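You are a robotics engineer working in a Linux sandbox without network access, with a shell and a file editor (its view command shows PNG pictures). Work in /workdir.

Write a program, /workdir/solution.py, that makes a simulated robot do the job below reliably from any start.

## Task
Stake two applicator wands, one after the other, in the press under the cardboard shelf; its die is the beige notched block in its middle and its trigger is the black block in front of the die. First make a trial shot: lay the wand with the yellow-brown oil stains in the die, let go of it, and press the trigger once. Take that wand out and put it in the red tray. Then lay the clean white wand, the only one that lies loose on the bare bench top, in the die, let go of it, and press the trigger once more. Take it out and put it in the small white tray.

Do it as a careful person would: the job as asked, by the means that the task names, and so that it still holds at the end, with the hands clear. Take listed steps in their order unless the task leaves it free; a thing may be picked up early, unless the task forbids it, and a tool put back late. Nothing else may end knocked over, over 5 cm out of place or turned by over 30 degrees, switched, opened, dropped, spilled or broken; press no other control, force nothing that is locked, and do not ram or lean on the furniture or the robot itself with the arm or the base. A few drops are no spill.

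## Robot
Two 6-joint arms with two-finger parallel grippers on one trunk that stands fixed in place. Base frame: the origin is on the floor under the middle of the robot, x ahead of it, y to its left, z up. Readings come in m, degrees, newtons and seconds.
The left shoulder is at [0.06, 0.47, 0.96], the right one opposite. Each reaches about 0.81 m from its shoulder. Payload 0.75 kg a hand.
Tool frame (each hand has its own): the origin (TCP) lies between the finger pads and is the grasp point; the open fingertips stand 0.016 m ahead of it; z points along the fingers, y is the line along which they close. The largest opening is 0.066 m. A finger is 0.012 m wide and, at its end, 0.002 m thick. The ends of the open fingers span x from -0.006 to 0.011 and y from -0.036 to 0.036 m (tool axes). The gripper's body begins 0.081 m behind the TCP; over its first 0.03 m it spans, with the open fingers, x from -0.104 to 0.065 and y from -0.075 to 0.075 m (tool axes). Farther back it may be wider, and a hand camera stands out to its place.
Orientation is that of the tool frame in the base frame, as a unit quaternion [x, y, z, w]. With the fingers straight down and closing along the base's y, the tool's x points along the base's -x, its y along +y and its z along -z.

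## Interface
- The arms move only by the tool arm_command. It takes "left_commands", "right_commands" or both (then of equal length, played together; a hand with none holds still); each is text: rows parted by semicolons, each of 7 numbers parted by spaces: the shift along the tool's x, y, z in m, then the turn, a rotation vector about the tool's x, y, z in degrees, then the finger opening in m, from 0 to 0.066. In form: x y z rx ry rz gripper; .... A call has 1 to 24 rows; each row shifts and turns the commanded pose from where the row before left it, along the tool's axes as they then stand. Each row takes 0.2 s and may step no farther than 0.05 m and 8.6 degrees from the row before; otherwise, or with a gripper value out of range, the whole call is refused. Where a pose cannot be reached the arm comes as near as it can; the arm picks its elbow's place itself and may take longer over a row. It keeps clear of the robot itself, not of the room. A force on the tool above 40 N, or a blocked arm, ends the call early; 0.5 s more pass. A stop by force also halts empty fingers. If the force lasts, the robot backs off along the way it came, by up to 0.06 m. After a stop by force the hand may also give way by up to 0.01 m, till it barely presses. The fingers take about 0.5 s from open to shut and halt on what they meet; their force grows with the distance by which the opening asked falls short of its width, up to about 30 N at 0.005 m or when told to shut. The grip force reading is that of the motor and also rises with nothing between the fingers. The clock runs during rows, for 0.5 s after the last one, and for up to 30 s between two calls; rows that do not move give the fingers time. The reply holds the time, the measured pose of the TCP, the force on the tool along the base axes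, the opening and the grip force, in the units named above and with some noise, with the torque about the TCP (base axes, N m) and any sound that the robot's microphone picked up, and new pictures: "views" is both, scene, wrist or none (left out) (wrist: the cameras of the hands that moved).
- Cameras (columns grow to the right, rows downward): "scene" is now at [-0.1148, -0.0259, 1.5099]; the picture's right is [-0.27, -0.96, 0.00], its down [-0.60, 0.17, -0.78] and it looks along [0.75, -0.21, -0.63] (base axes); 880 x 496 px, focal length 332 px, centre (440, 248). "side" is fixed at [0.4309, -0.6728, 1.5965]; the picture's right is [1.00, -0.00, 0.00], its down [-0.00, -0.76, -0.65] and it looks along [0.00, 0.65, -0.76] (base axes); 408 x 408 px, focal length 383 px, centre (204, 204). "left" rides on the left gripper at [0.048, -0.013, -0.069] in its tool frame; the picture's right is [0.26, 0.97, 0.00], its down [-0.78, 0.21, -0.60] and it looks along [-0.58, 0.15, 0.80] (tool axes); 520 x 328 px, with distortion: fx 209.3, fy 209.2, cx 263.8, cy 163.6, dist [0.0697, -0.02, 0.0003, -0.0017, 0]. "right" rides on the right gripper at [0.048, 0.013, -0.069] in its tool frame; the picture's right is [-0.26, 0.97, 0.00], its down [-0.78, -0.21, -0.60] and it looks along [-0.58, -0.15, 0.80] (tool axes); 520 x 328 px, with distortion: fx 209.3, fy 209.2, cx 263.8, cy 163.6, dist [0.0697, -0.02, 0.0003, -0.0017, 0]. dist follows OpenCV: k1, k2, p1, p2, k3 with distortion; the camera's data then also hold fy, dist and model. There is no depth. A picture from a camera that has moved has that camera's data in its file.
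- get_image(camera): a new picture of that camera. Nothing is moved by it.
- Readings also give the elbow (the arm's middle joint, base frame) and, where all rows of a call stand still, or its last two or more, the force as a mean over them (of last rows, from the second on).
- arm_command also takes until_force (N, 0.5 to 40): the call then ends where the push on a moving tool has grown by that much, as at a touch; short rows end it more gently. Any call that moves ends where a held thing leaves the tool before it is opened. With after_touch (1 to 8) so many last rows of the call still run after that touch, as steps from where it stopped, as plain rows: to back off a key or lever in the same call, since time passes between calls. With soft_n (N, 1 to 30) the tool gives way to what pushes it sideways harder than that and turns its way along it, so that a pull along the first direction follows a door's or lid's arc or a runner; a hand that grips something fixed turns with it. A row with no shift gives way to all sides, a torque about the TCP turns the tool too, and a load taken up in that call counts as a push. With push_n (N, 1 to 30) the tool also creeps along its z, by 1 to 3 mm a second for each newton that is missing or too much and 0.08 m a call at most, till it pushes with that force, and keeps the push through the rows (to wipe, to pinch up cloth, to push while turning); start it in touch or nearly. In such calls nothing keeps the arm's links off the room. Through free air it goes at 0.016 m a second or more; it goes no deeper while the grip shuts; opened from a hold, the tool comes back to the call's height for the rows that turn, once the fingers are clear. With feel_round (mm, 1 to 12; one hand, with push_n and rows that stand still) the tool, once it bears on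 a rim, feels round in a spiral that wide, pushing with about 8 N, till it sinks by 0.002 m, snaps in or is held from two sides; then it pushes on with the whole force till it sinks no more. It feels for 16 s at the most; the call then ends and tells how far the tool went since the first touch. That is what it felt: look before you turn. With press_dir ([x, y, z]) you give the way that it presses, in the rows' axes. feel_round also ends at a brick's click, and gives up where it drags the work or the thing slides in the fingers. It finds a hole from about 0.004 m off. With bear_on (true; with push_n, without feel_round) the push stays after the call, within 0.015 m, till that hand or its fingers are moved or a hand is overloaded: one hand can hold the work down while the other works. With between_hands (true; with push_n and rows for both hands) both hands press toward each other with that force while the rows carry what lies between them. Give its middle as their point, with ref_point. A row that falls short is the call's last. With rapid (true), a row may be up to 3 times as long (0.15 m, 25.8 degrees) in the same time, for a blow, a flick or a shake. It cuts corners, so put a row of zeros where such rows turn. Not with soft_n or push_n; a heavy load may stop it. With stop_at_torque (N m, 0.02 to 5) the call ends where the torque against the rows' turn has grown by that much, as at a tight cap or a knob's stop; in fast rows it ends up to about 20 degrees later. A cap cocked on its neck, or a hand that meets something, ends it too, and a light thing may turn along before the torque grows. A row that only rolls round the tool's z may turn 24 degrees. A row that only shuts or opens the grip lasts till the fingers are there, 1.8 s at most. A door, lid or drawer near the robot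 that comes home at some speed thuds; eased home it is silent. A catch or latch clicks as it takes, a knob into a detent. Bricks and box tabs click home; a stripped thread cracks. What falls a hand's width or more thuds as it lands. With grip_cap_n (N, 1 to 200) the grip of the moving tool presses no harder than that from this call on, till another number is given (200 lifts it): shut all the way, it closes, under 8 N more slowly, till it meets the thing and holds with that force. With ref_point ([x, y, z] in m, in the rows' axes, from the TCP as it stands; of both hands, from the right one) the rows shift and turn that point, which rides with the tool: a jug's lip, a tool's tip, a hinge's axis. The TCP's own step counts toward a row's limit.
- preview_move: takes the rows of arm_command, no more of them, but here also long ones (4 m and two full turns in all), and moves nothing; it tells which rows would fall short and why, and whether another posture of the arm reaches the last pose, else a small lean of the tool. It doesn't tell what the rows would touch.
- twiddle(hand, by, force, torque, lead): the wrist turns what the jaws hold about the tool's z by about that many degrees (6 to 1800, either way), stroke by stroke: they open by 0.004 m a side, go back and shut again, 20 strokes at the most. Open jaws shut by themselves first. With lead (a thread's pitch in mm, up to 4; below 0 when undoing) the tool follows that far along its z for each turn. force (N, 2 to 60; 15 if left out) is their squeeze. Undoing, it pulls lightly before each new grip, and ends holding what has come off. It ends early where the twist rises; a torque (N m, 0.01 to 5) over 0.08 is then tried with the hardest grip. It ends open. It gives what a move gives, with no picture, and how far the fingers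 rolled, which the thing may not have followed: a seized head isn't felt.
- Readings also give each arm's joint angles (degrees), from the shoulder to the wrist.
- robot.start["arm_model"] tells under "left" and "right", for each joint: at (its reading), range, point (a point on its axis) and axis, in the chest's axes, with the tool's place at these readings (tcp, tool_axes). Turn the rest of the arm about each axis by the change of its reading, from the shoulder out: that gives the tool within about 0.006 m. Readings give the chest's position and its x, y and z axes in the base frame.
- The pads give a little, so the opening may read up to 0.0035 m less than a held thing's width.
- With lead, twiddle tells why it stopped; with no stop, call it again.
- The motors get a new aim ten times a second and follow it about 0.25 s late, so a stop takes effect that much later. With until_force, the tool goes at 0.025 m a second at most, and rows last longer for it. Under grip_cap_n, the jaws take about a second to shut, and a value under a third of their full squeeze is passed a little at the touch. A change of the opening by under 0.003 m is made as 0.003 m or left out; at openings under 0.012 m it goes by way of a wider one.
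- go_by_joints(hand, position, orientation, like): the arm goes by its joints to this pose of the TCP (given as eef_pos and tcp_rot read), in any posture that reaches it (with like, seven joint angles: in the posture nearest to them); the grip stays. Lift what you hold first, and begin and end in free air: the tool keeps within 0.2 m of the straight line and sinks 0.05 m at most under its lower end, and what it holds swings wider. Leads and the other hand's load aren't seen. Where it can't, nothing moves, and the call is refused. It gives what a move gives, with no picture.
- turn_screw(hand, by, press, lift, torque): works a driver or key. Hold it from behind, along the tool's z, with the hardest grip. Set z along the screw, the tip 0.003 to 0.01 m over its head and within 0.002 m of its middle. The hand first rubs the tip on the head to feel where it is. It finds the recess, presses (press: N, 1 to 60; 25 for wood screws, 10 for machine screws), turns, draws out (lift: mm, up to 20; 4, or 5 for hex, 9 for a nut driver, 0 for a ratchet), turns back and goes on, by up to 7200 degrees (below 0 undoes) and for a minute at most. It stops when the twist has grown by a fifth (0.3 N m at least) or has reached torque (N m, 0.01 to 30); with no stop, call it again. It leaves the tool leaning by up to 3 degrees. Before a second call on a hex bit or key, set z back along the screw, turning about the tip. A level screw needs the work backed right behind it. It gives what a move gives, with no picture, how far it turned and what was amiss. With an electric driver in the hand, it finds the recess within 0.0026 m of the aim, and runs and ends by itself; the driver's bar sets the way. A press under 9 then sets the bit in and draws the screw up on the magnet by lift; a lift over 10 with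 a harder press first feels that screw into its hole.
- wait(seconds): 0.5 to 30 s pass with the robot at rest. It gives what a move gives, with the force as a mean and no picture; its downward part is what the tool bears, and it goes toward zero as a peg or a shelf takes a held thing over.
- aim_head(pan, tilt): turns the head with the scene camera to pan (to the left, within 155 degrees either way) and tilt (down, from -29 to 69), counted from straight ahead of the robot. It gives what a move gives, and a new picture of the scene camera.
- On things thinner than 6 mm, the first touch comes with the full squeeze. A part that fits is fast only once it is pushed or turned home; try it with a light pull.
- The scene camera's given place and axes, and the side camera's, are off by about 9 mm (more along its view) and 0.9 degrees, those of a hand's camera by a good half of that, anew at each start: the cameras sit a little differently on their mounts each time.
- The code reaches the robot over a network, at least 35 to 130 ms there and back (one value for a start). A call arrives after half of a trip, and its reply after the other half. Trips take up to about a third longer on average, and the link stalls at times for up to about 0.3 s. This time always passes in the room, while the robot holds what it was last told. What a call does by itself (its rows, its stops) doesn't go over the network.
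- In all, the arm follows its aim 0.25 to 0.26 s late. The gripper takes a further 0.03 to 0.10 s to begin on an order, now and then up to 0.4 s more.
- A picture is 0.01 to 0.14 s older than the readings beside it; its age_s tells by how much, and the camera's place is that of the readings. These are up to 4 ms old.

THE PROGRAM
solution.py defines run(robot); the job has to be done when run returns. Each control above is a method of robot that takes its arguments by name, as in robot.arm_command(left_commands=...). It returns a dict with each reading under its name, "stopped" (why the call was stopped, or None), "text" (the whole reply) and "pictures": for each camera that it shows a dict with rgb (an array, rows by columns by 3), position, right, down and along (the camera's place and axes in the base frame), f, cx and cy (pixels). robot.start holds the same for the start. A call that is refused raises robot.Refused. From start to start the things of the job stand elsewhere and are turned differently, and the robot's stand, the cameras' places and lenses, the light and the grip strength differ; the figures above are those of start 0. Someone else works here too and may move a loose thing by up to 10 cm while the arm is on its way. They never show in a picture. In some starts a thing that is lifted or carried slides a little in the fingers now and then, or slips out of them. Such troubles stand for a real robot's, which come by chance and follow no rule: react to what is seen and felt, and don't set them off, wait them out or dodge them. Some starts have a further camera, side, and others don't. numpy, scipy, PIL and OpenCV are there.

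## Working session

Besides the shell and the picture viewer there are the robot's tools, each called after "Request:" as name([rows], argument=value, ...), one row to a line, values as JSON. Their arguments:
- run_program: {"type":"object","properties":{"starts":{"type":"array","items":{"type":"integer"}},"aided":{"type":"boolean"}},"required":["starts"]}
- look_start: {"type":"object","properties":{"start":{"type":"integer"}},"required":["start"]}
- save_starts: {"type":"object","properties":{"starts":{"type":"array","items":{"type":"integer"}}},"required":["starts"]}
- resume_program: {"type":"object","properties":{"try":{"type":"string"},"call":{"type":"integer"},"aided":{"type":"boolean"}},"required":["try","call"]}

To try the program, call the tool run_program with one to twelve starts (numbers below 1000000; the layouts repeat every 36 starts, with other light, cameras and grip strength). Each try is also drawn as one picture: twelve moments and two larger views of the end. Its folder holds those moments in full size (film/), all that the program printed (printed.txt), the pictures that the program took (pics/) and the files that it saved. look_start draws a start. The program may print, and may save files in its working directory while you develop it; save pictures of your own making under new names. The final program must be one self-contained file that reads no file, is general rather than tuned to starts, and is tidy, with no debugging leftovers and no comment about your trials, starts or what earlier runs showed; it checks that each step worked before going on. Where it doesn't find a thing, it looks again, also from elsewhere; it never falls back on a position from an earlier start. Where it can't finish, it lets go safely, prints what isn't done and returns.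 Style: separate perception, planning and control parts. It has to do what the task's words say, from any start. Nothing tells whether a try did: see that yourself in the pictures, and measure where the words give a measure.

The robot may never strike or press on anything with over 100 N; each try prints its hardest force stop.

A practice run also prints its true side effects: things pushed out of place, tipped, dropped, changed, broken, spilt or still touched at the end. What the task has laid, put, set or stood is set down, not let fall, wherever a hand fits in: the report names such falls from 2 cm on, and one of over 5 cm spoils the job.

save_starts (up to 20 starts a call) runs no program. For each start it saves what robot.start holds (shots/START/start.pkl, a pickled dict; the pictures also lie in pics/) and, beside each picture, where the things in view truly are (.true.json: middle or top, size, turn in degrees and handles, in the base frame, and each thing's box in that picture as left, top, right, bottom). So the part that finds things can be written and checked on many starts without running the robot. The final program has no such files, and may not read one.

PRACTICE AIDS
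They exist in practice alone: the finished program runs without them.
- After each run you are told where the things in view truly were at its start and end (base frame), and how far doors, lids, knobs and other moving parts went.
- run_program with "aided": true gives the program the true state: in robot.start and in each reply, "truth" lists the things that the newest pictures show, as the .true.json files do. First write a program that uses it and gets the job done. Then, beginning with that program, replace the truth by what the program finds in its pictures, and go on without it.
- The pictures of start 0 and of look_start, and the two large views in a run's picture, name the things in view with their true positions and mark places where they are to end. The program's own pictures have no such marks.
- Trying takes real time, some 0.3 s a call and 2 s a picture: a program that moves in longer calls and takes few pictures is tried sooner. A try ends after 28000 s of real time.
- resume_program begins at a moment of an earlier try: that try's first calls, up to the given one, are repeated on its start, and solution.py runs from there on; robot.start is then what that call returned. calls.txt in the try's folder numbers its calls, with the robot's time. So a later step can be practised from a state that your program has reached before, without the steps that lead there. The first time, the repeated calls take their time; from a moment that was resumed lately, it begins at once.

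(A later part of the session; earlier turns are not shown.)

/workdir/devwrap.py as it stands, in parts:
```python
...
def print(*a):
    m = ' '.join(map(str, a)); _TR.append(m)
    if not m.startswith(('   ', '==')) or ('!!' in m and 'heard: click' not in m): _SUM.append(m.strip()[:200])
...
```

View /workdir/runs/032_start50042/film.png

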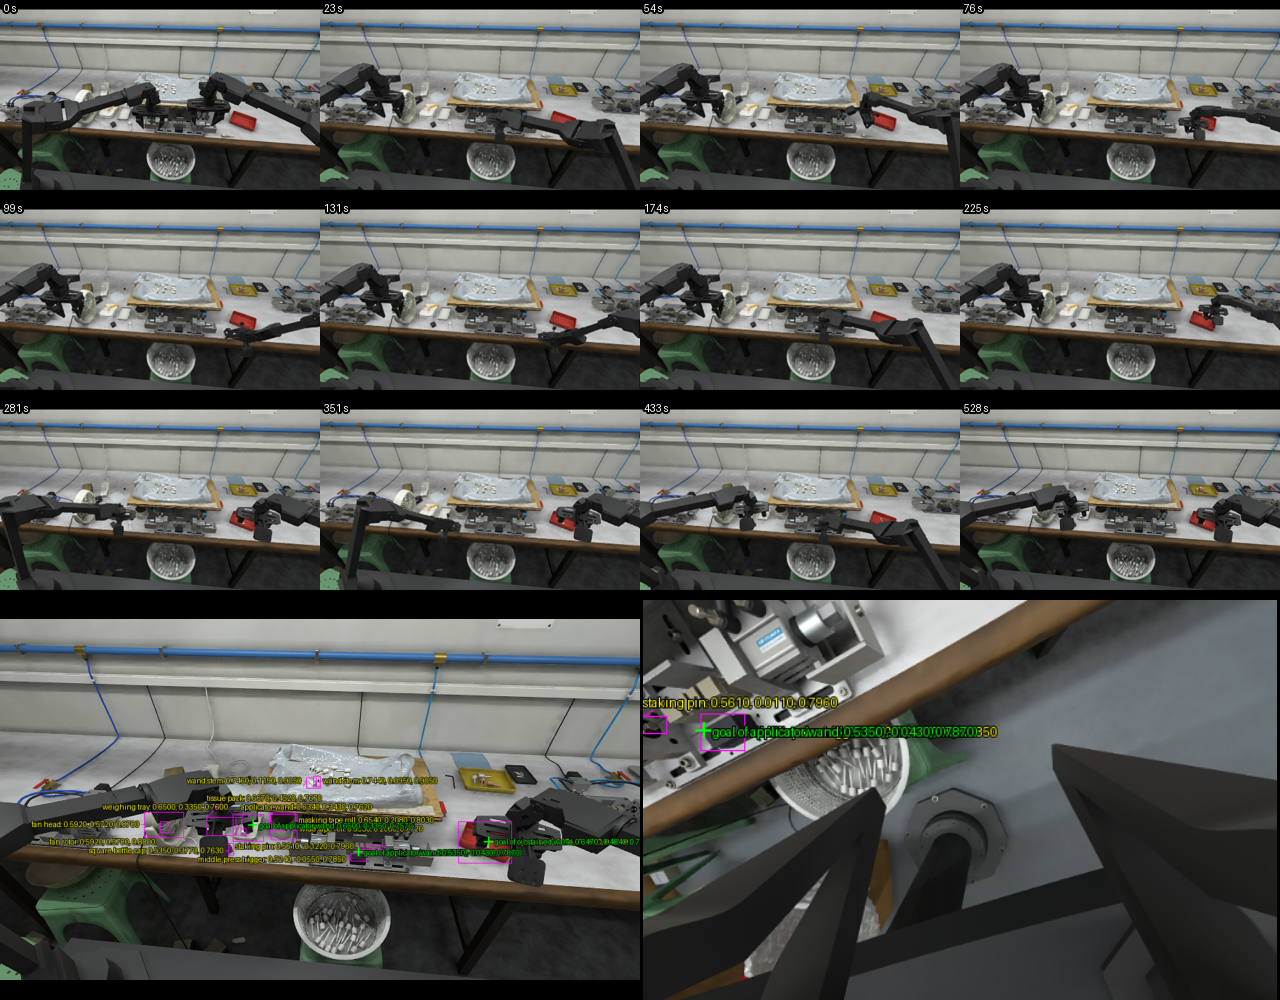

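```bash
cd /workdir && ls runs/032_start50042 runs/032_start50042/film; ls runs/032_start50042/pics | tail -12; head -c 1500 runs/032_start50042/calls.txt; sed -n 520,1000p solution.py
```

```text
runs/032_start50042:
calls.txt
film
film.png
pics
printed.txt
solution.py

runs/032_start50042/film:
00_0s.png
01_23s.png
02_54s.png
03_76s.png
04_99s.png
05_131s.png
06_174s.png
07_225s.png
08_281s.png
09_351s.png
10_433s.png
11_528s.png
360_left.json
360_left.png
362_left.json
362_left.png
363_left.json
363_left.png
364_left.json
364_left.png
365_left.json
365_left.png
366_left.json
366_left.png
1 3.6 s arm_command
2 6.5 s arm_command
3 11.9 s arm_command
4 15.0 s arm_command
5 17.4 s arm_command
6 18.1 s arm_command
7 23.0 s arm_command
8 23.8 s arm_command
9 26.0 s arm_command
10 26.7 s arm_command
11 31.4 s arm_command
12 32.1 s arm_command
13 36.2 s arm_command
14 36.9 s arm_command
15 45.5 s arm_command
16 46.2 s arm_command
17 48.9 s arm_command
18 49.6 s arm_command
19 54.0 s arm_command
20 55.9 s arm_command
21 56.7 s arm_command
22 58.0 s arm_command
23 59.1 s arm_command
24 59.9 s arm_command
25 61.2 s arm_command
26 62.3 s arm_command
27 63.5 s arm_command
28 64.6 s arm_command
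29 65.3 s arm_command
30 67.4 s arm_command
31 68.6 s arm_command
32 69.7 s arm_command
33 71.5 s arm_command
34 72.2 s arm_command
35 75.6 s arm_command
36 77.1 s arm_command
37 78.3 s arm_command
38 79.9 s arm_command
39 81.1 s arm_command
40 82.6 s arm_command
41 83.8 s arm_command
42 84.9 s arm_command
43 86.7 s arm_command
44 88.2 s arm_command
45 93.8 s arm_command
46 99.2 s arm_command
47 100.3 s arm_command
48 101.1 s arm_command
49 107.6 s arm_command
50 113.0 s arm_command
51 116.1 s arm_command
52 116.8 s arm_command
53 121.7 s arm_command
54 123.9 s arm_command
55 124.6 s arm_command
56 125.8 s arm_command
57 127.0 s arm_command
58 127.8 s arm_command
59 129.0 s arm_command
60 130.2 s arm_command
61 131.3 s arm_command
62 132.0 s arm_command
63 134.1 s arm_command
64 135.2 s arm_command
65 136.4 s arm_command
66 138.3 s arm_command
67 139.1 s arm_command
68 144.8 s arm_c            camera = self.tool(view.joints, state) @ camera
        return inv(camera) @ self.pose(block, state) if block in (LYING, HELD) else inv(camera)

    def advance(self, view):
        """Let the sway fade with the way that the arm has come since the last picture."""
        keep = np.exp(-0.005 - norm(view.joints - self.last_joints) / (40 * DEG))
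        fade = np.ones(36)
        fade[SWAY] = keep
        self.state, self.covariance = self.state * fade, self.covariance * np.outer(fade, fade)
        self.covariance[SWAY, SWAY] += np.eye(6) * (1 - keep ** 2) * SWAY_SPREAD ** 2
        self.last_joints = view.joints

    def fit(self, view, shape, block, guess=None):
        """Fit a shape's outline, from a guess of its pose in the camera. Nothing is kept yet."""
        state, prior = self.state.copy(), inv(self.covariance)
        free = np.eye(36)[block.start if block in (MOUNT, HELD) else 0:block.stop]
        for radius in ([] if guess is None else [0, 0]) + [5, 3, 2, 1.5, 1.5]:
            pose = self.seen(view, block, state) if radius else guess
            points, pixels, normals = view.outline(shape, pose)
            if len(points) < 20:
                return Fit(0.0, self.state, self.covariance, self.anchors)
            clear, blind = np.ones(len(points)), sample(view.glare, pixels[None])[0] > 0.5
            if radius:
                pixels, clear = view.snap(shape, pixels, normals, radius)

            def misses(trial):
                found = view.project(transform(self.seen(view, block, trial), points))
                return ((found - pixels) * normals).sum(1)

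            miss = misses(state)
            slopes = np.array([misses(state + step) - miss for step in free * 1e-6]).T @ free / 1e-6
            for _ in range(3):
                weight = clear / (1 + (miss / max(0.5, radius / 4)) ** 2) if radius else clear
                information = prior + slopes.T * weight @ slopes
                step = -np.linalg.solve(information, slopes.T @ (weight * miss) + prior @ (state - self.state))
                state, miss = state + step, miss + slopes @ step
        quality = np.mean(np.maximum(clear * (np.abs(miss) < shape.tolerance), GLARE_CREDIT * blind))
        return Fit(quality, state, inv(information), self.anchors)

    def snapshot(self):
        return Fit(0.0, self.state, self.covariance, self.anchors)

    def keep(self, fit):
        _, self.state, self.covariance, self.anchors = fit


class Observer:
    """Finds and follows the things of the job in one hand's pictures. Poses are the station's."""

    def __init__(self, estimator):
        self.estimator = estimator

    def match(self, view, shape, block, span, turn=0.0, lift=0.0):
        """The best fit of a shape near where it is expected."""
        estimator = self.estimator
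        found = view.search(shape, estimator.seen(view, block), (span, span), spread(turn, 3 * DEG),
                            spread(lift, 4 * MM), 2, wand_match if isinstance(shape, WandShape) else edge_match)
        guesses = [pose for _, pose in found]
        fit = best_of(estimator.fit(view, shape, block, guess) for guess in [None] + guesses)
        if shape is WAND and turn and fit.quality < 0.75:  # the stem's two edges are easily taken for each other
            fit = best_of([fit] + [estimator.fit(view, shape, block, guess @ frame(rot_z(swerve * DEG)))
                                   for guess in guesses for swerve in (-5, -2.5, 2.5, 5)])
        return fit

    def accept(self, fit, least):
        if fit.quality > least:
            self.estimator.keep(fit)
        return fit.quality > least

    def take_in(self, view, holding):
        """Learn from a new picture where the fingers and a held wand are, and mask them."""
        estimator = self.estimator
        estimator.advance(view)
        if view.fingers.opening > WIDE_OPEN - 3 * MM:
            self.accept(self.match(view, view.fingers, MOUNT, 16 * MM, lift=16 * MM), 0.6)
        view.cover(view.fingers, estimator.seen(view, MOUNT))
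        if holding:
            self.follow_held(view)
            view.cover(WAND, estimator.seen(view, HELD))

    def follow_held(self, view):
        """Fit the held wand. It counts as having slid in the fingers only if that fits much better."""
        estimator, hold, slid = self.estimator, self.estimator.pose(HELD), []
        for slide in SLIDES:
            estimator.set(HELD, hold @ slide, (3, 0.2, 0.5, 0.1, 3, 0.5))
            slid.append(estimator.fit(view, HELD_WAND, HELD))
        estimator.set(HELD, hold, (3, 0.3, 0.2, 0.1, 0.2, 1))
        firm = self.match(view, HELD_WAND, HELD, 6 * MM)
        if not self.accept(best_of(slid), max(firm.quality + 0.22, 0.7)):
            self.accept(firm, 0.4)

    def find_press(self, view, expected):
        """Search a wide area for the press. Tells whether the station has been found."""
        estimator = self.estimator
        estimator.set(STATION, expected, (100, 100, 5, 0.1, 0.1, 1))
        rough = view.search(PRESS, estimator.seen(view, STATION), (0.09, 0.13), spread(6 * DEG, 3 * DEG),
                            spread(0.02, 0.01), 6)
        fine = [view.search(PRESS, pose, (0.012, 0.012), spread(4 * DEG, 2 * DEG), spread(0.015, 0.005))
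                for _, pose in rough]
        return self.accept(best_of(estimator.fit(view, PRESS, STATION, found[0][1]) for found in fine if found), 0.45)

    def follow_press(self, view, span, wand=None):
        """Fit the press anew, leaving out a wand that may lie in it."""
        hidden = view.hidden.copy()
        if wand is not None:
            view.cover(WAND, self.estimator.seen(view, STATION) @ wand)
        found = self.accept(self.match(view, PRESS, STATION, span, lift=span / 2), 0.4)
        view.hidden = hidden
        return found

    def find_tray(self, view, tray, middle):
        """The pose of a tray that stands on the bench round this point, or None."""
        def on_bench(places):
            return np.all([floor_under(places + middle + (x, y, 0)) == 0
                           for x, y in itertools.product((-0.025, 0.025), repeat=2)], 0)

        camera, before = self.estimator.seen(view, STATION), self.estimator.snapshot()
        options = []
        for score, pose in view.search(tray, camera @ shift(*middle), (0.19, 0.19), spread(88 * DEG, 4 * DEG),
                                       count=4, allowed=on_bench):
            options.append((score * self.match_tray(view, tray, inv(camera) @ pose).quality, pose))
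            self.estimator.keep(before)
        merit, pose = max(options, key=lambda option: option[0], default=(0, None))
        found = merit > 0.55 and view.share(tray, pose) > 0.7
        return self.follow_tray(view, tray, inv(camera) @ pose) if found else None

    def match_tray(self, view, tray, place):
        self.estimator.set(LYING, place, (10, 10, 2, 0.5, 0.5, 5))
        return self.match(view, tray, LYING, 10 * MM, 3 * DEG)

    def follow_tray(self, view, tray, place):
        if not self.accept(self.match_tray(view, tray, place), 0.5):
            return None
        place = level(self.estimator.pose(LYING))
        return shift(z=-place[2, 3]) @ place

    def find_wand(self, view, middle, stained):
        """The pose of a stained or a clean wand that lies on the bench or the press, or None."""
        camera = self.estimator.seen(view, STATION)
        for floor in (0.0, BASE_PLATE[5], TRIGGER[5]):
            found = view.search(WAND, camera @ shift(*middle, floor + CAP_RADIUS), (0.11, 0.13),
                                np.arange(0, 360, 6) * DEG, count=4, match=wand_match,
                                allowed=lambda places: floor_under(places[..., :2] + middle) == floor)
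            for score, pose in found:
                before = self.estimator.snapshot()
                wand = self.follow_wand(view, 6 * MM, 6 * DEG, inv(camera) @ pose, 0.68) if score > 0.3 else None
                if wand is not None and self.looks_like(view, stained):
                    return wand
                self.estimator.keep(before)
        return None

    def follow_wand(self, view, span, turn=0.0, near=None, least=0.5):
        """The pose of the wand that was last seen, or of one that is roughly near a pose, or None."""
        if near is not None:
            self.estimator.set(LYING, near, (10, 10, 3, 0.1, 7, 10))
        found = self.accept(self.match(view, WAND, LYING, span, turn), least)
        return self.estimator.pose(LYING) if found else None

    def sight_wand(self, view, near):
        """A wand's rough pose and the normal of the plane through it and the camera, or None."""
        estimator, before = self.estimator, self.estimator.snapshot()
        camera = inv(estimator.seen(view, STATION))
        found = self.follow_wand(view, 25 * MM, 18 * DEG, near, 0.6)
        wand = camera @ estimator.seen(view, LYING)
        estimator.keep(before)
        return None if found is None else (found, np.cross(wand[:3, 3] - camera[:3, 3], wand[:3, 0]))

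    def looks_like(self, view, stained):
        """Whether the wand last fitted may be the stained one, or the clean one: is it yellower than its tip?"""
        def yellowness(spots, percentile):
            colours = view.colours(transform(self.estimator.seen(view, LYING), MM * np.array(spots))) + 5
            return np.percentile(np.log(colours[:, 0] / colours[:, 2]), percentile)

        body = [(x, y, 8) for x in range(-8, 9, 2) for y in (-5, -2, 2, 5)] + [(x, 0, 2) for x in range(14, 40)]
        tint = yellowness(body, 75) - yellowness([(x, 0, 1.5) for x in range(48, 61)], 50)
        return tint > 0.03 if stained else tint < 0.06


# ======================================================================================
# Planning: grips, stances and routes that the arm reaches with room to spare
# ======================================================================================
HAND_BODY = MM * np.array([[-20, 24, -75, 75, -103, -79], [24, 42, -46, 46, -102, -79],
                           [42, 66, -26, 26, -101, -77], [-125, -20, -27, 27, -140, -96],
                           [-40, 30, -33, 33, -230, -103]])
JOINT_RANGE = DEG * np.array([[-170, -85, 17, -170, 12, -171], [170, 78, 150, 170, 122, 171]])
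EASY_ELBOW = 36 * DEG  # a straighter arm moves jerkily and misreads forces

# In the die the stem lies in the notch, the tip at the back stop and the cap on the trigger.
LAID = shift(BACK_STOP[0] - WAND_TIP, 0, TRIGGER[5] + CAP_RADIUS)
BUTTON = np.array([-11 * MM, -24 * MM, TRIGGER[5]])  # where the trigger is free beside the cap
GRIP_DEPTH = 4.5 * MM                                # of the fingertips below the cap's axis
GRIP_GAP = 26 * MM                                   # the fingers' opening round a cap
SET_GAP = 2.5 * MM                                   # under a wand when it is let go
# A light touch fires the trigger, so the wand is let go with its stem in the notch and its cap raised.
LAYING_GAP, LAYING_DIP = 6 * MM, 5 * DEG
HOVER = 45 * MM
UP = np.array([0.0, 0.0, 1.0])


def skin(box, spacing=15 * MM):
    """Points on the faces of a box."""
    ranges = box.reshape(3, 2)
    points = np.array(list(itertools.product(*(np.linspace(a, b, 2 + int((b - a) / spacing))
                                               for a, b in ranges))))
    return points[(points[..., None] == ranges).any((1, 2))]


HAND_SKIN = np.vstack([skin(box) for box in HAND_BODY])
WAND_SKIN = np.vstack(WAND.hulls())


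@functools.lru_cache(maxsize=None)
def hand_points(opening):
    """Points on the hand, each with a margin that grows with its distance from the fingertips."""
    backs = MM * np.array([0, 3, 6, 10, 15, 20, 27, 35, 45, 55, 65, 80])
    fingers = np.vstack(FingerShape(opening).hulls(backs))
    fingers[:, 1] = fingers[:, 1].clip(-opening / 2 - 26 * MM, opening / 2 + 26 * MM)
    points = np.vstack([fingers, HAND_SKIN])
    return points, 0.08 * norm(points[:, [0, 2]] - (0, FINGER_END), axis=1)


def distances(points, pose, boxes, most=40 * MM):
    """How far each point is from the nearest box (below zero inside one)."""
    local = transform(inv(pose), points)
    boxes = boxes[((boxes[:, 0::2] < local.max(0) + most) & (boxes[:, 1::2] > local.min(0) - most)).all(1)]
    outside = np.maximum(boxes[:, 0::2] - local[:, None], local[:, None] - boxes[:, 1::2])
    return (norm(outside.clip(0), axis=2) + outside.max(2).clip(max=0)).min(1, initial=most)


def tray_boxes(tray):
    (x, y), (u, v) = tray.half, tray.half - 5 * MM
    return np.array([[u, x, -y, y, 0, tray.level], [-x, -u, -y, y, 0, tray.level],
                     [-x, x, v, y, 0, tray.level], [-x, x, -y, -v, 0, tray.level],
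                     [-x, x, -y, y, 0, TRAY_FLOOR]])


def spare_in(tray, place, wand):
    """How far a wand is within a tray's rim."""
    return (tray.half - np.abs(transform(inv(place) @ wand, WAND_SKIN)[:, :2])).min()


def in_die(wand, behind=12 * MM):
    """Whether a wand lies in the notch, at most that far behind the back stop."""
    return (LAID[0, 3] - wand[0, 3] < behind and abs(transform(wand, (40 * MM, 0, 0))[1]) < 2.5 * MM
            and abs(heading(wand)) < 7 * DEG and abs(dip_of(wand)) < 3 * DEG)


def hold_of(pitch, reverse=False):
    """A wand's pose in the tool when its cap is taken with the fingers leaning by pitch."""
    turn = attitude(0, pitch)
    spot = np.array([6 * MM * np.sin(pitch), 0, np.ptp(FINGER_SPAN) / 2 * abs(np.sin(pitch)) - GRIP_DEPTH])
    return inv(frame(rot_z(np.pi * reverse)) @ frame(turn, spot - turn @ (np.mean(FINGER_SPAN), 0, FINGER_END)))


def resting(spot, dip, height):
    """A wand's pose at a spot with its tip dipped and its lowest point at this height."""
    wand = level(spot) @ frame(rot_y(dip))
    return shift(z=height - transform(wand, WAND_SKIN)[:, 2].min()) @ wand


def lying(wand, dip):
    """The pose of a wand at this spot and dip when its cap rests on what is under it."""
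    wand = level(wand) @ frame(rot_y(dip))
    return shift(z=floor_under(wand[:3, 3]) - transform(wand, WAND.hulls()[0])[:, 2].min()) @ wand


def way_out(tool):
    """The shift, for each unit of height, that draws open fingers straight off a cap."""
    way = UP - tool[:3, 1] * tool[2, 1]
    return way / way[2]


def way_back(tool):
    """The shift, for each unit of height, that draws the hand back along its fingers."""
    return tool[:3, 2] / tool[2, 2]


def backed(tool, height, way=UP):
    return shift(*way * height) @ tool


def off_trigger(tool, gap):
    """The pose raised, by a little at most, to give open fingers this gap over the trigger."""
    room = distances(transform(tool, hand_points(GRIP_GAP)[0]), np.eye(4), TRIGGER[None]).min()
    return backed(tool, np.clip(gap - room, 0, 4 * MM))


def within_range(joints, grace=0.0):
    return bool(((joints > JOINT_RANGE[0] - grace) & (joints < JOINT_RANGE[1] + grace)).all())


class Planner:
    """Plans for one arm. All poses are in the station frame."""

    def __init__(self, estimator):
        self.estimator = estimator
        self.outward = 1 if estimator.side == "left" else -1
        self.obstacles = {"workplace": (np.eye(4), WORKPLACE)}

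    def reaches(self, tool):
        return within_range(self.estimator.joints(tool))

    def room(self, points, margins=0.0):
        return min((distances(points, *obstacle) - margins).min() for obstacle in self.obstacles.values())

    def hand_room(self, tool, opening=GRIP_GAP):
        points, margins = hand_points(round(opening, 3))
        return self.room(transform(tool, points), margins)

    def room_to_work(self, tool, least, ways):
        """The room for coming to this pose and leaving it by these ways; -1 unless over the least."""
        stages = [(tool, GRIP_GAP), (backed(tool, HOVER, ways[-1]), WIDE_OPEN),
                  (backed(tool, HOVER / 2, ways[0]), GRIP_GAP), (backed(tool, HOVER, ways[0]), GRIP_GAP)]
        room, first = 1.0, self.estimator.joints(tool)
        for pose, opening in stages:
            joints = self.estimator.joints(pose)
            if not within_range(joints) or np.abs(joints - first).max() > 60 * DEG:
                return -1.0
            room = min(room, self.hand_room(pose, opening))
            if room <= least:
                return -1.0
        return room

    def easiest(self, tools):
        """The first of these poses that leaves the elbow well bent, else the best of them."""
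        options = []
        for tool in tools:
            options.append((self.estimator.joints(tool)[2], tool))
            if options[-1][0] > EASY_ELBOW:
                break
        return max(options, key=lambda option: option[0], default=(0, None))[1]

    def stance(self, wand, hold, least_room=0.0, most_roll=30):
        """The tool's pose with little roll round a wand at which it can come down and rise again."""
        tools = (wand @ frame(rot_x(roll * DEG)) @ inv(hold)
                 for roll in sorted(range(-most_roll, most_roll + 1, 2), key=abs))
        return self.easiest(tool for tool in tools if self.room_to_work(tool, least_room, (UP, way_out(tool))) > -1)

    def taking_stance(self, wand, hold):
        """The stance for taking a wand: with as much room as can be had, if it lies beside the die."""
        rooms = (-6,) if wand[2, 3] > TRIGGER[5] else (2, 0, -3, -6)
        tools = (self.stance(wand, hold, room * MM) for room in rooms)
        return next((tool for tool in tools if tool is not None), None)

    def die_pitches(self):
        """The leans of the fingers with which this arm reaches the die best."""
        costs = {}
        for pitch in DEG * np.array([35, 30, 40, 25, 20]):
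            tool = self.stance(LAID, hold_of(pitch), -8 * MM)
            if tool is not None:
                costs[pitch] = max(abs(tool[2, 1]), 0.1) + max(EASY_ELBOW - self.estimator.joints(tool)[2], 0)
        return [pitch for pitch, cost in costs.items() if cost < min(costs.values()) + 0.07]

    def laying_holds(self, wand):
        """The holds with which a loose wand can be both taken and laid in the die."""
        return self.holds_for(wand, np.add(self.die_pitches(), LAYING_DIP))

    def laying_stance(self, hold):
        """The tool's pose for letting a wand go in the die."""
        tool = self.stance(resting(LAID, LAYING_DIP, TRIGGER[5] + LAYING_GAP), hold, -6 * MM)
        return None if tool is None else off_trigger(tool, 6.5 * MM)

    def taking_hold(self):
        return hold_of(self.die_pitches()[0])

    def trigger_stance(self):
        """The tool's pose with its shut fingers touching the trigger beside the cap."""
        corner = shift(-FINGER_SPAN[0], 0, -FINGER_END)
        return self.easiest(frame(attitude(0, 30 * DEG, -self.outward * roll * DEG), BUTTON) @ corner
                            for roll in range(4, 31, 2))

    def holds_for(self, wand, pitches, reverses=(False,), least_room=0.0, most_roll=12):
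        """Those of the holds with which a loose wand can be taken."""
        holds = [hold_of(pitch, reverse) for pitch in pitches for reverse in reverses]
        return [hold for hold in holds if self.stance(wand, hold, least_room, most_roll) is not None]

    def all_holds(self, wand):
        """All holds for a loose wand; those with little room only if there are no others."""
        pitches = DEG * np.array([10, 20, 0, -10, 30, 40, -20, 50, -30, -40])
        return (self.holds_for(wand, pitches, (False, True))
                or self.holds_for(wand, pitches, (False, True), -4 * MM, 30))

    def set_down(self, wand, holds):
        """One of the holds and a pose for letting a wand go where it can be taken anew for the die."""
        die_hold = hold_of(self.die_pitches()[0] + LAYING_DIP)
        for play, spot in itertools.product((10 * MM, 0), self.bench_spots(wand)):
            if all(self.stance(shift(y=y) @ spot, die_hold, 3 * MM, 0) is not None for y in {-play, play}):
                for dip, hold in itertools.product((0, -10, -20), holds):
                    pose = resting(spot, dip * DEG, SET_GAP)
                    if self.stance(pose, hold, 3 * MM, 8) is not None:
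                        return hold, pose
        return None

    def bench_spots(self, wand):
        """Poses for a wand on the free bench beside the press, the handiest first."""
        spots = [frame(rot_z(turn * DEG), (x, self.outward * y, CAP_RADIUS)) for turn in range(-75, 76, 15)
                 for x in (-0.025, -0.015, -0.005, 0.01, 0.025) for y in np.arange(0.27, 0.45, 0.015)]
        spots = [spot for spot in spots if self.room(transform(shift(z=0.018) @ spot, WAND_SKIN)) > 17 * MM]

        def cost(spot):
            after_rolling = spot[0, 3] - 0.04 * abs(spot[1, 0])
            return norm(spot[:2, 3] - wand[:2, 3]) + 0.03 * abs(heading(spot)) + 4 * max(-0.025 - after_rolling, 0)

        return sorted(spots, key=cost)

    def tray_stance(self, tray, place, hold):
        """The tool's pose for laying a held wand down in a tray: low, level, central and with room."""
        options = []
        for dip, turn, ahead, aside in itertools.product(
                (0, 10, 20, -10, -20), range(0, 360, 10), (-46, -40, -32, -24, -12), (0, -8, 8, -16, 16, -24, 24)):
            spot = place @ frame(rot_z(turn * DEG)) @ shift(ahead * MM, aside * MM)
            wand = resting(spot, dip * DEG, TRAY_FLOOR + SET_GAP)
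            spare = spare_in(tray, place, wand)
            if spare > 5 * MM:
                cost = (max(0.4 * dip, -2 * dip) + 3 * abs(heading(wand))
                        + np.interp(spare / MM, (5, 8, 20), (40, 12, 0)))
                options += [(cost + 0.2 * abs(roll) + lift ** 2 / 9, wand, roll, lift)
                            for roll in range(-32, 33, 8) for lift in ((0, 9, 15) if dip <= 0 else (0,))]
        best_cost, best = 120, None
        for cost, wand, roll, lift in sorted(options, key=lambda option: option[0]):
            if cost > best_cost:
                break
            tool = backed(wand @ frame(rot_x(roll * DEG)) @ inv(hold), lift * MM)
            cost += 10 * (self.outward * self.estimator.joints(tool)[5] < 0)  # the wrist must unwind
            least = max(5 - (best_cost - cost) / 3, -1)
            room = self.room_to_work(tool, least * MM, (way_back(tool),)) if least < 5 and tool[2, 2] < -0.5 else -1
            if room > -1:
                best_cost, best = cost + 3 * max(5 - room / MM, 0), tool
        return best

    def side_stands(self, wand, tool):
        """Two free poses over this stance that are rolled to either side round the wand."""
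        def stands(sign):
            for angle, height in itertools.product((16, 12, 8, 4, 0), HOVER * np.array([1, 1.3, 1.7])):
                stand = wand @ frame(rot_x(sign * angle * DEG)) @ inv(wand) @ backed(tool, height, way_out(tool))
                if (self.reaches(stand) and abs(self.estimator.joints(stand)[5] - spin) < np.pi
                        and self.hand_room(stand, WIDE_OPEN) > 6 * MM):
                    yield stand

        spin = self.estimator.joints(tool)[5]
        return [next(stands(sign), backed(tool, HOVER, way_out(tool))) for sign in (1, -1)]

    def segment(self, start, goal, stride=0.025):
        """Poses on a straight line if the joints allow it, else on the arc that they make together."""
        first, last = self.estimator.joints(start), self.estimator.joints(goal)
        count = int(max(norm(goal[:3, 3] - start[:3, 3]) / stride, np.abs(last - first).max() / (8 * DEG))) + 1
        arc = [self.estimator.tool(joints) for joints in np.linspace(first, last, count + 1)[1:]]
        line = [frame(pose[:3, :3], point)
                for pose, point in zip(arc, np.linspace(start[:3, 3], goal[:3, 3], count + 1)[1:])]
        joints = np.array([first] + [self.estimator.joints(pose) for pose in line])
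        smooth = np.abs(np.diff(joints, axis=0)).max() < 25 * DEG and within_range(joints[1:-1], 3 * DEG)
        return line if smooth else arc

    def route(self, start, goal, opening, hold=None):
        """A way through free air: straight if that has room, else over raised and drawn back poses."""
        def room(tool):
            wand_room = 1.0 if hold is None else self.room(transform(tool @ hold, WAND_SKIN))
            return min(self.hand_room(tool, opening), wand_room)

        def shortfall(tool):
            wanted = min(12 * MM, *(gap + 0.2 * norm(tool[:3, 3] - end[:3, 3]) - 4 * MM for gap, end in ends))
            return (wanted - room(tool)) / max(wanted, 6 * MM)

        def raised(tool, height, limit=1.0):
            return frame(tool[:3, :3], (min(tool[0, 3], limit), tool[1, 3], max(tool[2, 3], height)))

        ends = [(room(start), start), (room(goal), goal)]
        best = (1.0, None)
        heights, limits = (0.0, 0.095, 0.11, 0.14, 0.18, 0.24), (1.0, -0.02, -0.035, -0.05)
        for height, limit in [*itertools.product(heights, limits), *itertools.product(heights, (-0.09,))]:
            corners = [start, raised(start, height), raised(start, height, limit),
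                       raised(goal, height, limit), raised(goal, height), goal]
            path = [pose for leg in zip(corners, corners[1:]) if not np.allclose(*leg)
                    for pose in self.segment(*leg)] or [goal]
            if within_range(np.array([self.estimator.joints(pose) for pose in path]), 4 * DEG):
                best = min(best, (max(map(shortfall, path)), path), key=lambda option: option[0])
                if best[0] <= 0:
                    break
        return best[1]
```

```bash
cd /workdir && sed -n 1000,1552p solution.py
```

```text
# ======================================================================================
# Control
# ======================================================================================
SHOULDER_JOINT, ELBOW = 1, 2
BRACE = 0.25 * DEG  # taken off the shoulder's lead, this keeps the arm from sagging
GRIP_FORCE = 12


def slack(joints):
    """How far each joint's command must lead for it to move forth, and for it to move back."""
    lifting = -2.95 + 0.0145 * joints[ELBOW] / DEG  # a straighter arm weighs more on the shoulder
    return DEG * np.array([[0.1, 0.4, 0.15, 0.15, 0.15, 0.15], [-0.1, lifting, -0.35, -0.15, -0.15, -0.15]])


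class Arm:
    """Moves one arm through joint readings, leading each joint by what its friction takes."""

    def __init__(self, robot, side):
        self.robot, self.side = robot, side
        self.reply = robot.start
        self.command = read_pose(self.reply, side)
        self.opening = WIDE_OPEN
        self.clicks = 0  # heard, and not yet accounted for

    @property
    def joints(self):
        return inverse(self.side, read_pose(self.reply, self.side))

    @property
    def gap(self):
        return self.reply[self.side + "_opening"]

    def play(self, aims, **options):
        """Command these poses in turn. Tells whether the arm ran through without a stop."""
        rows = []
        for aim in aims:
            whole = step_of(inv(self.command) @ aim)
            for left in range(1 + int(max(norm(whole[:3]) / 0.045, norm(whole[3:]) / (8.2 * DEG))), 0, -1):
                step = step_of(inv(self.command) @ aim) / left
                self.command = self.command @ nudge(step)
                rows.append(" ".join(f"{value:.6f}" for value in (*step[:3], *step[3:] / DEG, self.opening)))
        for first in range(0, len(rows), 24):
            self.reply = self.robot.arm_command(**{self.side + "_commands": "; ".join(rows[first:first + 24])},
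                                                **options)
            self.clicks += any(line.startswith("heard") and "click" in line
                               for line in self.reply["text"].splitlines())
            if self.reply["stopped"] or "out of reach" in self.reply["text"]:
                self.command = read_pose(self.reply, self.side)
                return False
        return True

    def follow(self, path):
        """Go through these joint readings."""
        here = self.joints
        lead = inverse(self.side, self.command) - here
        aims = []
        for joints in path:
            forth, back = joints > here + 0.1 * DEG, joints < here - 0.1 * DEG
            lead = np.select([forth, back], slack(joints), lead)
            aims.append(forward(self.side, joints + lead))
            here = np.where(forth | back, joints, here)
        return self.play(aims + aims[-1:])

    def creep(self, due, goal, braced=False):
        """A short step between two joint readings that also makes up for the arm's miss of the first.

        No joint is given a new lead, so none overshoots. The elbow, which would need long moves
        for small misses, leaves its share of the miss to the other joints. If the step is braced,
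        the shoulder stays where it is.
        """
        miss = due - self.joints
        there = inv(forward(self.side, due))
        effects = np.array([step_of(there @ forward(self.side, due + step)) / 1e-5
                            for step in np.eye(6) * 1e-5]).T * np.repeat([1.0, 0.03], 3)[:, None]
        shares = np.linalg.lstsq(np.delete(effects, ELBOW, 1), effects[:, ELBOW], rcond=None)[0]
        step = goal - due + miss + np.insert(shares, ELBOW, -1) * miss[ELBOW]
        if braced:
            step[SHOULDER_JOINT] = -BRACE
        start = inverse(self.side, self.command)
        aims = [forward(self.side, start + step * share) for share in (0.5, 1, 1)]
        return self.play(aims)

    def lift_off(self, height):
        """Raise the hand by the shoulder alone. With its slack taken up, the hand cannot dip as it sets off."""
        joints, command = self.joints, inverse(self.side, self.command)
        goal = forward(self.side, joints)[2, 3] + height
        command[SHOULDER_JOINT] = min(command[SHOULDER_JOINT], (joints + slack(joints)[1])[SHOULDER_JOINT])
        for _ in range(10):
            self.play([forward(self.side, command)] * 3)
            if read_pose(self.reply, self.side)[2, 3] > goal:
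                break
            command[SHOULDER_JOINT] -= 0.3 * DEG

    def set_fingers(self, opening):
        self.opening = opening
        return self.play([self.command] * 4, grip_cap_n=GRIP_FORCE)

    def picture(self, takes):
        """The exposure varies and glare hides white things, so this is the least glaring of some takes."""
        views = []
        while len(views) < takes and all(view.glare.mean() > 0.03 for view in views):
            self.play([self.command], views="wrist")
            views.append(View(self.reply, self.side))
        return min(views, key=lambda view: view.glare.mean())


# ======================================================================================
# The job
# ======================================================================================
TRIES = 4

# Stands for looking: x, distance outward, z, yaw, pitch and roll (degrees), as for the left hand.
PRESS_STANDS = [(0.43, 0.04, 0.96, 0, 38, -10), (0.46, 0.07, 0.97, 0, 40, -10),  # in the base frame
                (0.42, -0.02, 0.96, 0, 38, -20), (0.44, 0.12, 0.98, 0, 42, 0)]
TRAY_STANDS = [(0.04, 0.39, 0.20, 15, 38), (-0.02, 0.46, 0.22, 25, 38), (-0.03, 0.30, 0.22, 0, 38),
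               (0.04, 0.44, 0.22, 40, 38), (-0.08, 0.39, 0.20, 15, 38), (0.02, 0.32, 0.24, 5, 45),
               (-0.09, 0.45, 0.20, 30, 38), (0.02, 0.42, 0.14, 15, 45)]
WAND_STANDS = [(-0.04, 0.31, 0.13, 5, 35), (-0.03, 0.38, 0.15, 15, 35), (-0.05, 0.25, 0.12, 0, 40),
               (0.03, 0.41, 0.17, 15, 38), (-0.06, 0.15, 0.13, 0, 35), (-0.06, 0.03, 0.13, 0, 35, -14)]


class Setback(Exception):
    """A step did not work; the job may try it again."""


class Hand:
    """One arm with its camera and its skills. Poses are in the station frame."""

    def __init__(self, robot, side):
        self.side = side
        self.arm = Arm(robot, side)
        self.estimator = Estimator(side, robot.start)
        self.observer = Observer(self.estimator)
        self.planner = Planner(self.estimator)
        self.outward = self.planner.outward
        self.holding = False
        self.at_work = False
        self.view = self.tray_place = None

    @property
    def tool(self):
        return self.estimator.tool(self.arm.joints)

    @property
    def hold(self):
        return self.estimator.pose(HELD) if self.holding else None

    def pose(self, x, outward, z, yaw=0, pitch=35, roll=0):
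        """A tool pose given for the left hand, and mirrored for the right one."""
        return frame(attitude(self.outward * yaw * DEG, pitch * DEG, self.outward * roll * DEG),
                     (x, self.outward * outward, z))

    def need(self, plan, purpose):
        if plan is None:
            raise Setback(f"the {self.side} hand has no way to {purpose}")
        return plan

    def stance_at(self, wand, hold):
        return self.need(self.planner.taking_stance(wand, hold), "get at the wand")

    # ---- moving ----
    def check_hold(self):
        if self.holding and self.arm.gap < 3 * MM:
            self.holding = False
            raise Setback("the wand slipped out of the fingers")

    def move(self, plan_path):
        """Follow a path. Friction alone can stop the arm, so it tries anew unless stopped twice at one place."""
        stops = []
        while len(stops) < TRIES and (len(stops) < 2 or norm(stops[-1] - stops[-2]) > 5 * MM):
            ran_through = self.arm.follow([self.estimator.joints(pose) for pose in plan_path()])
            self.check_hold()
            if ran_through:
                return
            stops.append(self.tool[:3, 3])
        raise Setback(f"the {self.side} arm was stopped: {self.arm.reply['stopped'] or 'out of reach'}")

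    def travel(self, goal):
        self.move(lambda: self.need(self.planner.route(self.tool, goal, self.arm.gap, self.hold), "pass"))

    def slide(self, goal):
        self.move(lambda: self.planner.segment(self.tool, goal, 10 * MM))

    def swing(self, goal):
        """Move high above the bench; the goal is in the base frame."""
        self.move(lambda: self.planner.segment(self.tool, inv(self.estimator.pose(STATION)) @ goal))

    def sink(self, goal, way=UP, tolerance=1.5 * MM):
        """Come down on a pose from this way in ever shorter steps, growing more lenient if it takes long."""
        if norm(step_of(inv(self.tool) @ goal)[3:]) > 5 * DEG:
            self.slide(backed(goal, max(self.tool[2, 3] - goal[2, 3], 15 * MM), way))
        for grace in MM * np.array([0, 0, 0, 0.3, 0.6, 0.9, 1.2]):
            height = self.tool[2, 3] - goal[2, 3]
            due, low = backed(goal, height, way), height < MM + grace
            if low and norm(due[:2, 3] - self.tool[:2, 3]) < tolerance + grace:
                break
            aim = backed(goal, min(height, max(height - 2 * MM, 0) / 3), way)
            self.arm.creep(self.estimator.joints(due), self.estimator.joints(aim), braced=low)
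            self.check_hold()
        miss = self.tool[:3, 3] - goal[:3, 3]
        if miss[2] > 4 * MM or norm(miss[:2]) > 3 * tolerance + 2 * MM:
            raise Setback(f"the {self.side} hand did not get to its place")

    def rise(self, way=None):
        if way is None:
            way = UP if self.holding else way_out(self.tool)
        goal = backed(self.tool, HOVER, way)
        self.arm.lift_off(1.5 * MM)
        self.slide(goal)

    def set_fingers(self, opening):
        for _ in range(TRIES):
            if self.arm.set_fingers(opening):
                break
        self.check_hold()

    def park(self):
        self.swing(frame(attitude(self.outward * np.pi), (0.30, self.outward * 0.40, 1.08)))

    def withdraw(self):
        if self.at_work:
            self.travel(self.pose(-0.15, 0.3, 0.25, 10, 20))

    # ---- looking ----
    def look(self, takes=8):
        self.view = self.arm.picture(takes)
        self.check_hold()
        self.observer.take_in(self.view, self.holding)
        return self.view

    def survey(self, stands, shape=None, place=None):
        """Pictures from those of the stands that are free, first those that show this shape best."""
        goals = [self.pose(*stand) for stand in stands]
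        if place is not None:
            mount = self.estimator.pose(MOUNT)
            goals.sort(key=lambda goal: -self.view.share(shape, inv(goal @ mount) @ place))
        for goal in goals:
            if self.planner.reaches(goal) and self.planner.hand_room(goal, self.arm.gap) > 10 * MM:
                self.travel(goal)
                yield self.look()

    def find_press(self, expected):
        self.swing(self.pose(0.38, 0.22, 1.0, 0, 25))
        for stand in PRESS_STANDS:
            self.swing(self.pose(*stand))
            view, unknowing = self.look(), self.estimator.snapshot()
            if self.observer.find_press(view, expected):
                seen = [self.view_die(*stand) for stand in ((-0.04, 0.0, 0.125), (-0.03, 0.05, 0.105))]
                if any(seen):
                    self.at_work = True
                    return
            self.estimator.keep(unknowing)
        raise Setback(f"the {self.side} hand's camera did not find the press")

    def view_die(self, *stand):
        self.travel(self.planner.easiest(self.pose(*stand, 0, 35, -roll) for roll in range(6, 40, 4)))
        return self.observer.follow_press(self.look(), 12 * MM)

    def check_press(self, span, wand=None):
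        view = self.look(takes=1)
        if not self.observer.follow_press(view, span, wand):
            raise Setback("the press is not to be seen where it was")
        return view

    def note_tray(self, tray, place):
        """Keep clear of the tray from now on, if it was seen. Tells whether it was."""
        if place is not None:
            self.tray_place = place
            self.planner.obstacles["tray"] = (place, tray_boxes(tray))
        return place is not None

    def find_tray(self, tray):
        for view in self.survey(TRAY_STANDS, tray, self.tray_place):
            if self.note_tray(tray, self.observer.find_tray(view, tray, (0.13, self.outward * 0.4, 0))):
                return
        raise Setback(f"the {tray.name} was not found")

    def find_wand(self, stained):
        for view in self.survey(WAND_STANDS):
            wand = self.observer.find_wand(view, self.tool[:2, 3] + (0.07, 0), stained)
            if wand is not None:
                return lying(wand, 0)
        raise Setback("the wand was not found")

    def see_wand(self, view, span):
        wand = self.observer.follow_wand(view, span, 3 * DEG)
        if wand is None:
            raise Setback("the wand is not where it was")
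        return wand

    def see_in_die(self):
        """The pose of a wand that lies in the die or askew on top of it, or None."""
        view = self.check_press(10 * MM, LAID)
        self.estimator.set(LYING, LAID, (4, 3, 0.3, 0.1, 0.3, 4))
        wand = self.observer.follow_wand(view, 12 * MM, 6 * DEG)
        if wand is not None and in_die(wand):
            return level(wand)
        return self.observer.follow_wand(view, 20 * MM, 30 * DEG, lying(LAID, -8 * DEG), 0.6)

    def measure_wand(self, wand, hold):
        """A loose wand's pose. Only pictures from two sides tell how it dips, and so how far off it is."""
        planes = []
        for stand in self.planner.side_stands(wand, self.stance_at(wand, hold)):
            self.travel(stand)
            sighting = self.observer.sight_wand(self.look(), wand)
            if sighting is None:
                raise Setback("the wand is not where it was")
            wand = sighting[0]
            planes.append(sighting[1] / norm(sighting[1]))
        axis = np.cross(*planes)
        dip = -np.arctan(axis[2] / (axis @ level(wand)[:3, 0])) if norm(axis) > 0.1 else 0.0
        if dip > -4 * DEG:
            dip = WAND_LEAN * (dip > 0.4 * WAND_LEAN)
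        self.estimator.set(LYING, lying(wand, dip), (6, 6, 0.3, 0.1, 0.2, 3))
        return self.see_wand(self.view, 10 * MM)

    # ---- handling ----
    def grasp(self, wand, hold, see):
        """From above a wand, come down round its cap, looking on the way, and lift it."""
        tool = off_trigger(self.stance_at(wand, hold), 3 * MM)
        self.set_fingers(GRIP_GAP)
        self.slide(backed(tool, 23 * MM, way_out(tool)))
        for height, tolerance in ((10 * MM, 2 * MM), (0, 1.5 * MM)):
            seen = see()
            tool, wand = seen @ inv(wand) @ tool, seen
            self.sink(backed(tool, height, way_out(tool)), way_out(tool), tolerance)
        with contextlib.suppress(Setback):  # the fingers may hide too much of it by now
            wand = see()
        x, _, z = (inv(hold) @ inv(self.tool) @ wand)[:3, 3]
        self.set_fingers(0.0)
        if not 1.75 * CAP_RADIUS < self.arm.gap < 2.3 * CAP_RADIUS:
            raise Setback("the fingers missed the cap")
        self.estimator.set(HELD, hold @ shift(x, 0, z), np.ones(6))
        self.holding = True
        self.rise()
        self.look()

    def take_loose(self, wand, hold):
        self.grasp(self.measure_wand(wand, hold), hold, lambda: self.see_wand(self.look(), 6 * MM))

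    def over_die(self):
        """Go to look at the die. Gives the pose of the wand in it, or None."""
        tool = self.stance_at(LAID, self.planner.taking_hold())
        self.travel(backed(tool, HOVER, way_out(tool)))
        return self.see_in_die()

    def take_from_die(self, wand):
        hold = self.planner.taking_hold()
        if not in_die(wand):
            wand = self.measure_wand(wand, hold)
        self.grasp(wand, hold, lambda: self.see_wand(self.check_press(4 * MM, wand), 4 * MM))

    def take_for_die(self, wand):
        """Take a loose wand, setting it down and taking it anew if it lies the wrong way round."""
        for _ in range(TRIES):
            holds = self.planner.laying_holds(wand)
            if holds:
                return self.take_loose(wand, holds[0])
            hold, spot = self.need(self.planner.set_down(wand, self.planner.all_holds(wand)), "turn the wand")
            self.take_loose(wand, hold)
            wand = self.put_down(spot)
        raise Setback("the wand would not lie the right way round")

    def release(self, way=None):
        self.holding = False
        self.set_fingers(GRIP_GAP)
        if self.arm.gap < GRIP_GAP - 4 * MM:
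            self.set_fingers(GRIP_GAP)
        self.rise(way)
        self.set_fingers(WIDE_OPEN)

    def lower(self, tool, way_in, way_off):
        """From above, set the held wand down with the tool at this pose. Gives where it should lie."""
        self.slide(backed(tool, 15 * MM, way_in))
        self.sink(tool, way_in, 3 * MM)
        wand = self.tool @ self.hold
        self.release(way_off)
        return lying(wand, 0)

    def put_down(self, spot):
        tool = self.need(self.planner.stance(spot, self.hold, -2 * MM), "set the wand down")
        self.travel(backed(tool, HOVER))
        return self.lower(tool, UP, way_out(tool))

    def lay_in_die(self):
        """Bring the wand down into the notch, slanting so that its tip ends at the back stop, and let go."""
        def stance(height):
            return backed(self.need(self.planner.laying_stance(self.hold), "reach the die"), height, slant)

        slant = np.array([-0.25, 0.0, 1.0])
        self.travel(stance(HOVER))
        self.check_press(10 * MM)
        self.slide(stance(22 * MM))
        for height, tolerance in ((10 * MM, 1.5 * MM), (0, 1.2 * MM), (0, 1.2 * MM)):
            self.check_press(4 * MM)
            self.sink(stance(height), slant, tolerance)
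        self.release()

    def press_trigger(self):
        """Push the trigger down with shut fingers, a step at a time, until it clicks."""
        touch = self.planner.trigger_stance()
        self.travel(backed(touch, HOVER))
        if self.see_in_die() is None:
            if self.over_die() is None:
                raise Setback("the wand is gone from the die")
            self.travel(backed(touch, HOVER))
        self.set_fingers(0.0)
        self.slide(backed(touch, 22 * MM))
        self.check_press(4 * MM, LAID)
        self.sink(backed(touch, 5 * MM), tolerance=2 * MM)
        for _ in range(18):
            if not self.arm.clicks:
                self.arm.play([shift(z=-1.5 * MM) @ self.arm.command] * 2)
        self.arm.lift_off(8 * MM)
        if not self.arm.clicks:
            raise Setback("the trigger did not click")

    def lay_in_tray(self, tray):
        for _ in range(TRIES):
            self.find_tray(tray)
            place = self.tray_place
            tool = self.need(self.planner.tray_stance(tray, place, self.hold), f"get into the {tray.name}")
            way = way_back(tool)
            self.travel(backed(tool, HOVER, way))
            if self.note_tray(tray, self.observer.follow_tray(self.look(), tray, place)):
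                return self.lower(shift(*self.tray_place[:3, 3] - place[:3, 3]) @ tool, way, way)
        raise Setback(f"the {tray.name} did not stay in its place")

    def lies_in_tray(self, tray, wand):
        for view in itertools.chain([self.look()], self.survey(TRAY_STANDS[:4], WAND, wand)):
            seen = self.observer.follow_wand(view, 25 * MM, 21 * DEG, wand)
            if seen is not None:
                self.find_tray(tray)
                return spare_in(tray, self.tray_place, seen) > 0
        return False

    def get_clear(self):
        """End up above the work with empty, open fingers; a held wand is set down on the bench."""
        if self.arm.opening < GRIP_GAP and self.arm.gap > 3 * MM and not self.holding:
            self.set_fingers(GRIP_GAP)
        if self.planner.hand_room(self.tool, WIDE_OPEN) < 15 * MM:
            self.rise()
        if self.holding:
            self.put_down(self.need(self.planner.set_down(self.tool, [self.hold]), "set the wand down")[1])
        self.set_fingers(WIDE_OPEN)


class Staking:
    """One wand's way from the bench through the press to its tray."""

    def __init__(self, name, stained, tray, hand, presser):
        self.name, self.stained, self.tray, self.hand, self.presser = name, stained, tray, hand, presser
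        self.may_be_in_die = self.done = False
        self.shots = 0

    def undone(self):
        steps = [(self.shots == 1, f"stake the {self.name} with one shot ({self.shots} heard)"),
                 (self.done, f"put the {self.name} in the {self.tray.name}")]
        return [step for done, step in steps if not done]

    def listen(self):
        """Count the clicks that the two hands have heard as this wand's shots. Tells whether there was one."""
        for arm in (self.hand.arm, self.presser.arm):
            self.shots, arm.clicks = self.shots + arm.clicks, 0
        return self.shots > 0

    def load(self):
        """Get the wand to lie in the die, right up to the back stop, where the pins meet its stem."""
        hand = self.hand
        wand = hand.over_die() if self.may_be_in_die else None
        for _ in range(TRIES):
            if wand is None:
                hand.take_for_die(hand.find_wand(self.stained))
            elif in_die(wand, 2.3 * MM):
                return
            else:
                hand.take_from_die(wand)
            self.may_be_in_die = True
            hand.lay_in_die()
            wand = hand.see_in_die()
        if wand is None or not in_die(wand, 2.3 * MM):
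            raise Setback("the wand would not lie right in the die")

    def shoot(self):
        if self.presser is not self.hand:
            self.hand.withdraw()
        try:
            self.presser.press_trigger()
        finally:
            self.presser.get_clear()
            if self.presser is not self.hand:
                self.presser.withdraw()

    def unload(self):
        hand = self.hand
        wand = hand.over_die()
        self.may_be_in_die = wand is not None
        if wand is None:
            wand = hand.find_wand(self.stained)
            if spare_in(self.tray, hand.tray_place, wand) > 0:
                return
            holds = hand.planner.laying_holds(wand) or hand.planner.all_holds(wand)
            hand.take_loose(wand, hand.need(next(iter(holds), None), "get at the wand"))
        else:
            hand.take_from_die(wand)
        if not hand.lies_in_tray(self.tray, hand.lay_in_tray(self.tray)):
            raise Setback(f"the wand is not to be seen in the {self.tray.name}")

    def carry_out(self):
        hand = self.hand
        hand.find_press(shift(0.51, 0.0, 0.75))
        for _ in range(2 * TRIES):
            try:
                if not self.listen():
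                    hand.find_tray(self.tray)
                    self.load()
                    if self.listen():
                        print(f"{self.name}: the trigger went off as the wand was laid, so it is not pressed again")
                    else:
                        self.shoot()
                if not self.done:
                    self.unload()
                    self.done = True
                return hand.withdraw()
            except Setback as setback:
                print(f"{self.name}: {setback}")
                hand.get_clear()
            finally:
                self.listen()
        if not self.shots or self.may_be_in_die and not self.done:
            raise Setback(f"the {self.name} did not get through the press")
        with contextlib.suppress(Setback):
            hand.withdraw()


def run(robot):
    right, left = Hand(robot, "right"), Hand(robot, "left")
    stakings = [Staking("oil-stained wand", True, RED_TRAY, right, right),
                Staking("clean wand", False, WHITE_TRAY, left, right)]
    try:
        left.park()
        right.park()
        for staking in stakings:
            staking.carry_out()
    except (Setback, robot.Refused) as trouble:
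        print(f"giving up: {trouble}")
        for hand in (right, left):
            with contextlib.suppress(Setback, robot.Refused):
                hand.get_clear()
                hand.withdraw()
    undone = [step for staking in stakings for step in staking.undone()]
    print("not done: " + "; ".join(undone) if undone else "both wands are staked and in their trays")
```

```bash
cd /workdir && python - <<'E'
from PIL import Image
im=Image.open('runs/032_start50042/film/10_433s.png'); print(im.size)
import glob
fs=sorted(glob.glob('runs/032_start50042/pics/*_right.png'))
print([f.split('/')[-1][:3] for f in fs])
E
```

```text
(640, 400)
['000', '009', '012', '014', '017', '019', '023', '025', '029', '033', '039', '045', '064', '070', '074', '077', '082', '088', '090', '093', '097', '101', '106', '109', '112', '130', '134', '137', '141', '146', '148', '151', '162', '164', '284', '287']
```

```bash
cd /workdir && cat > endv.py <<'E'
import sys,glob
from PIL import Image
# last two pictures of the right camera over the red tray, last of the left, and a zoom of the film's frame with the second press
rows=[]
for r in sys.argv[1:]:
    d=glob.glob('runs/'+r)[0]
    R=sorted(glob.glob(d+'/pics/*_right.png')); L=sorted(glob.glob(d+'/pics/*_left.png'))
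    firstL=int(L[1].split('/')[-1][:3])
    R1=[f for f in R if int(f.split('/')[-1][:3])<firstL]
    rows.append([R1[-1],R[-1],L[-1]])
W,H=416,262
im=Image.new('RGB',(3*W,H*len(rows)))
for i,r in enumerate(rows):
    for j,f in enumerate(r): im.paste(Image.open(f).convert('RGB').resize((W,H),Image.LANCZOS),(j*W,i*H))
im.save('tmp/endv.png')
E
python endv.py 032_start50042 032_start50035 032_start50017
```

```text
(no output)
```

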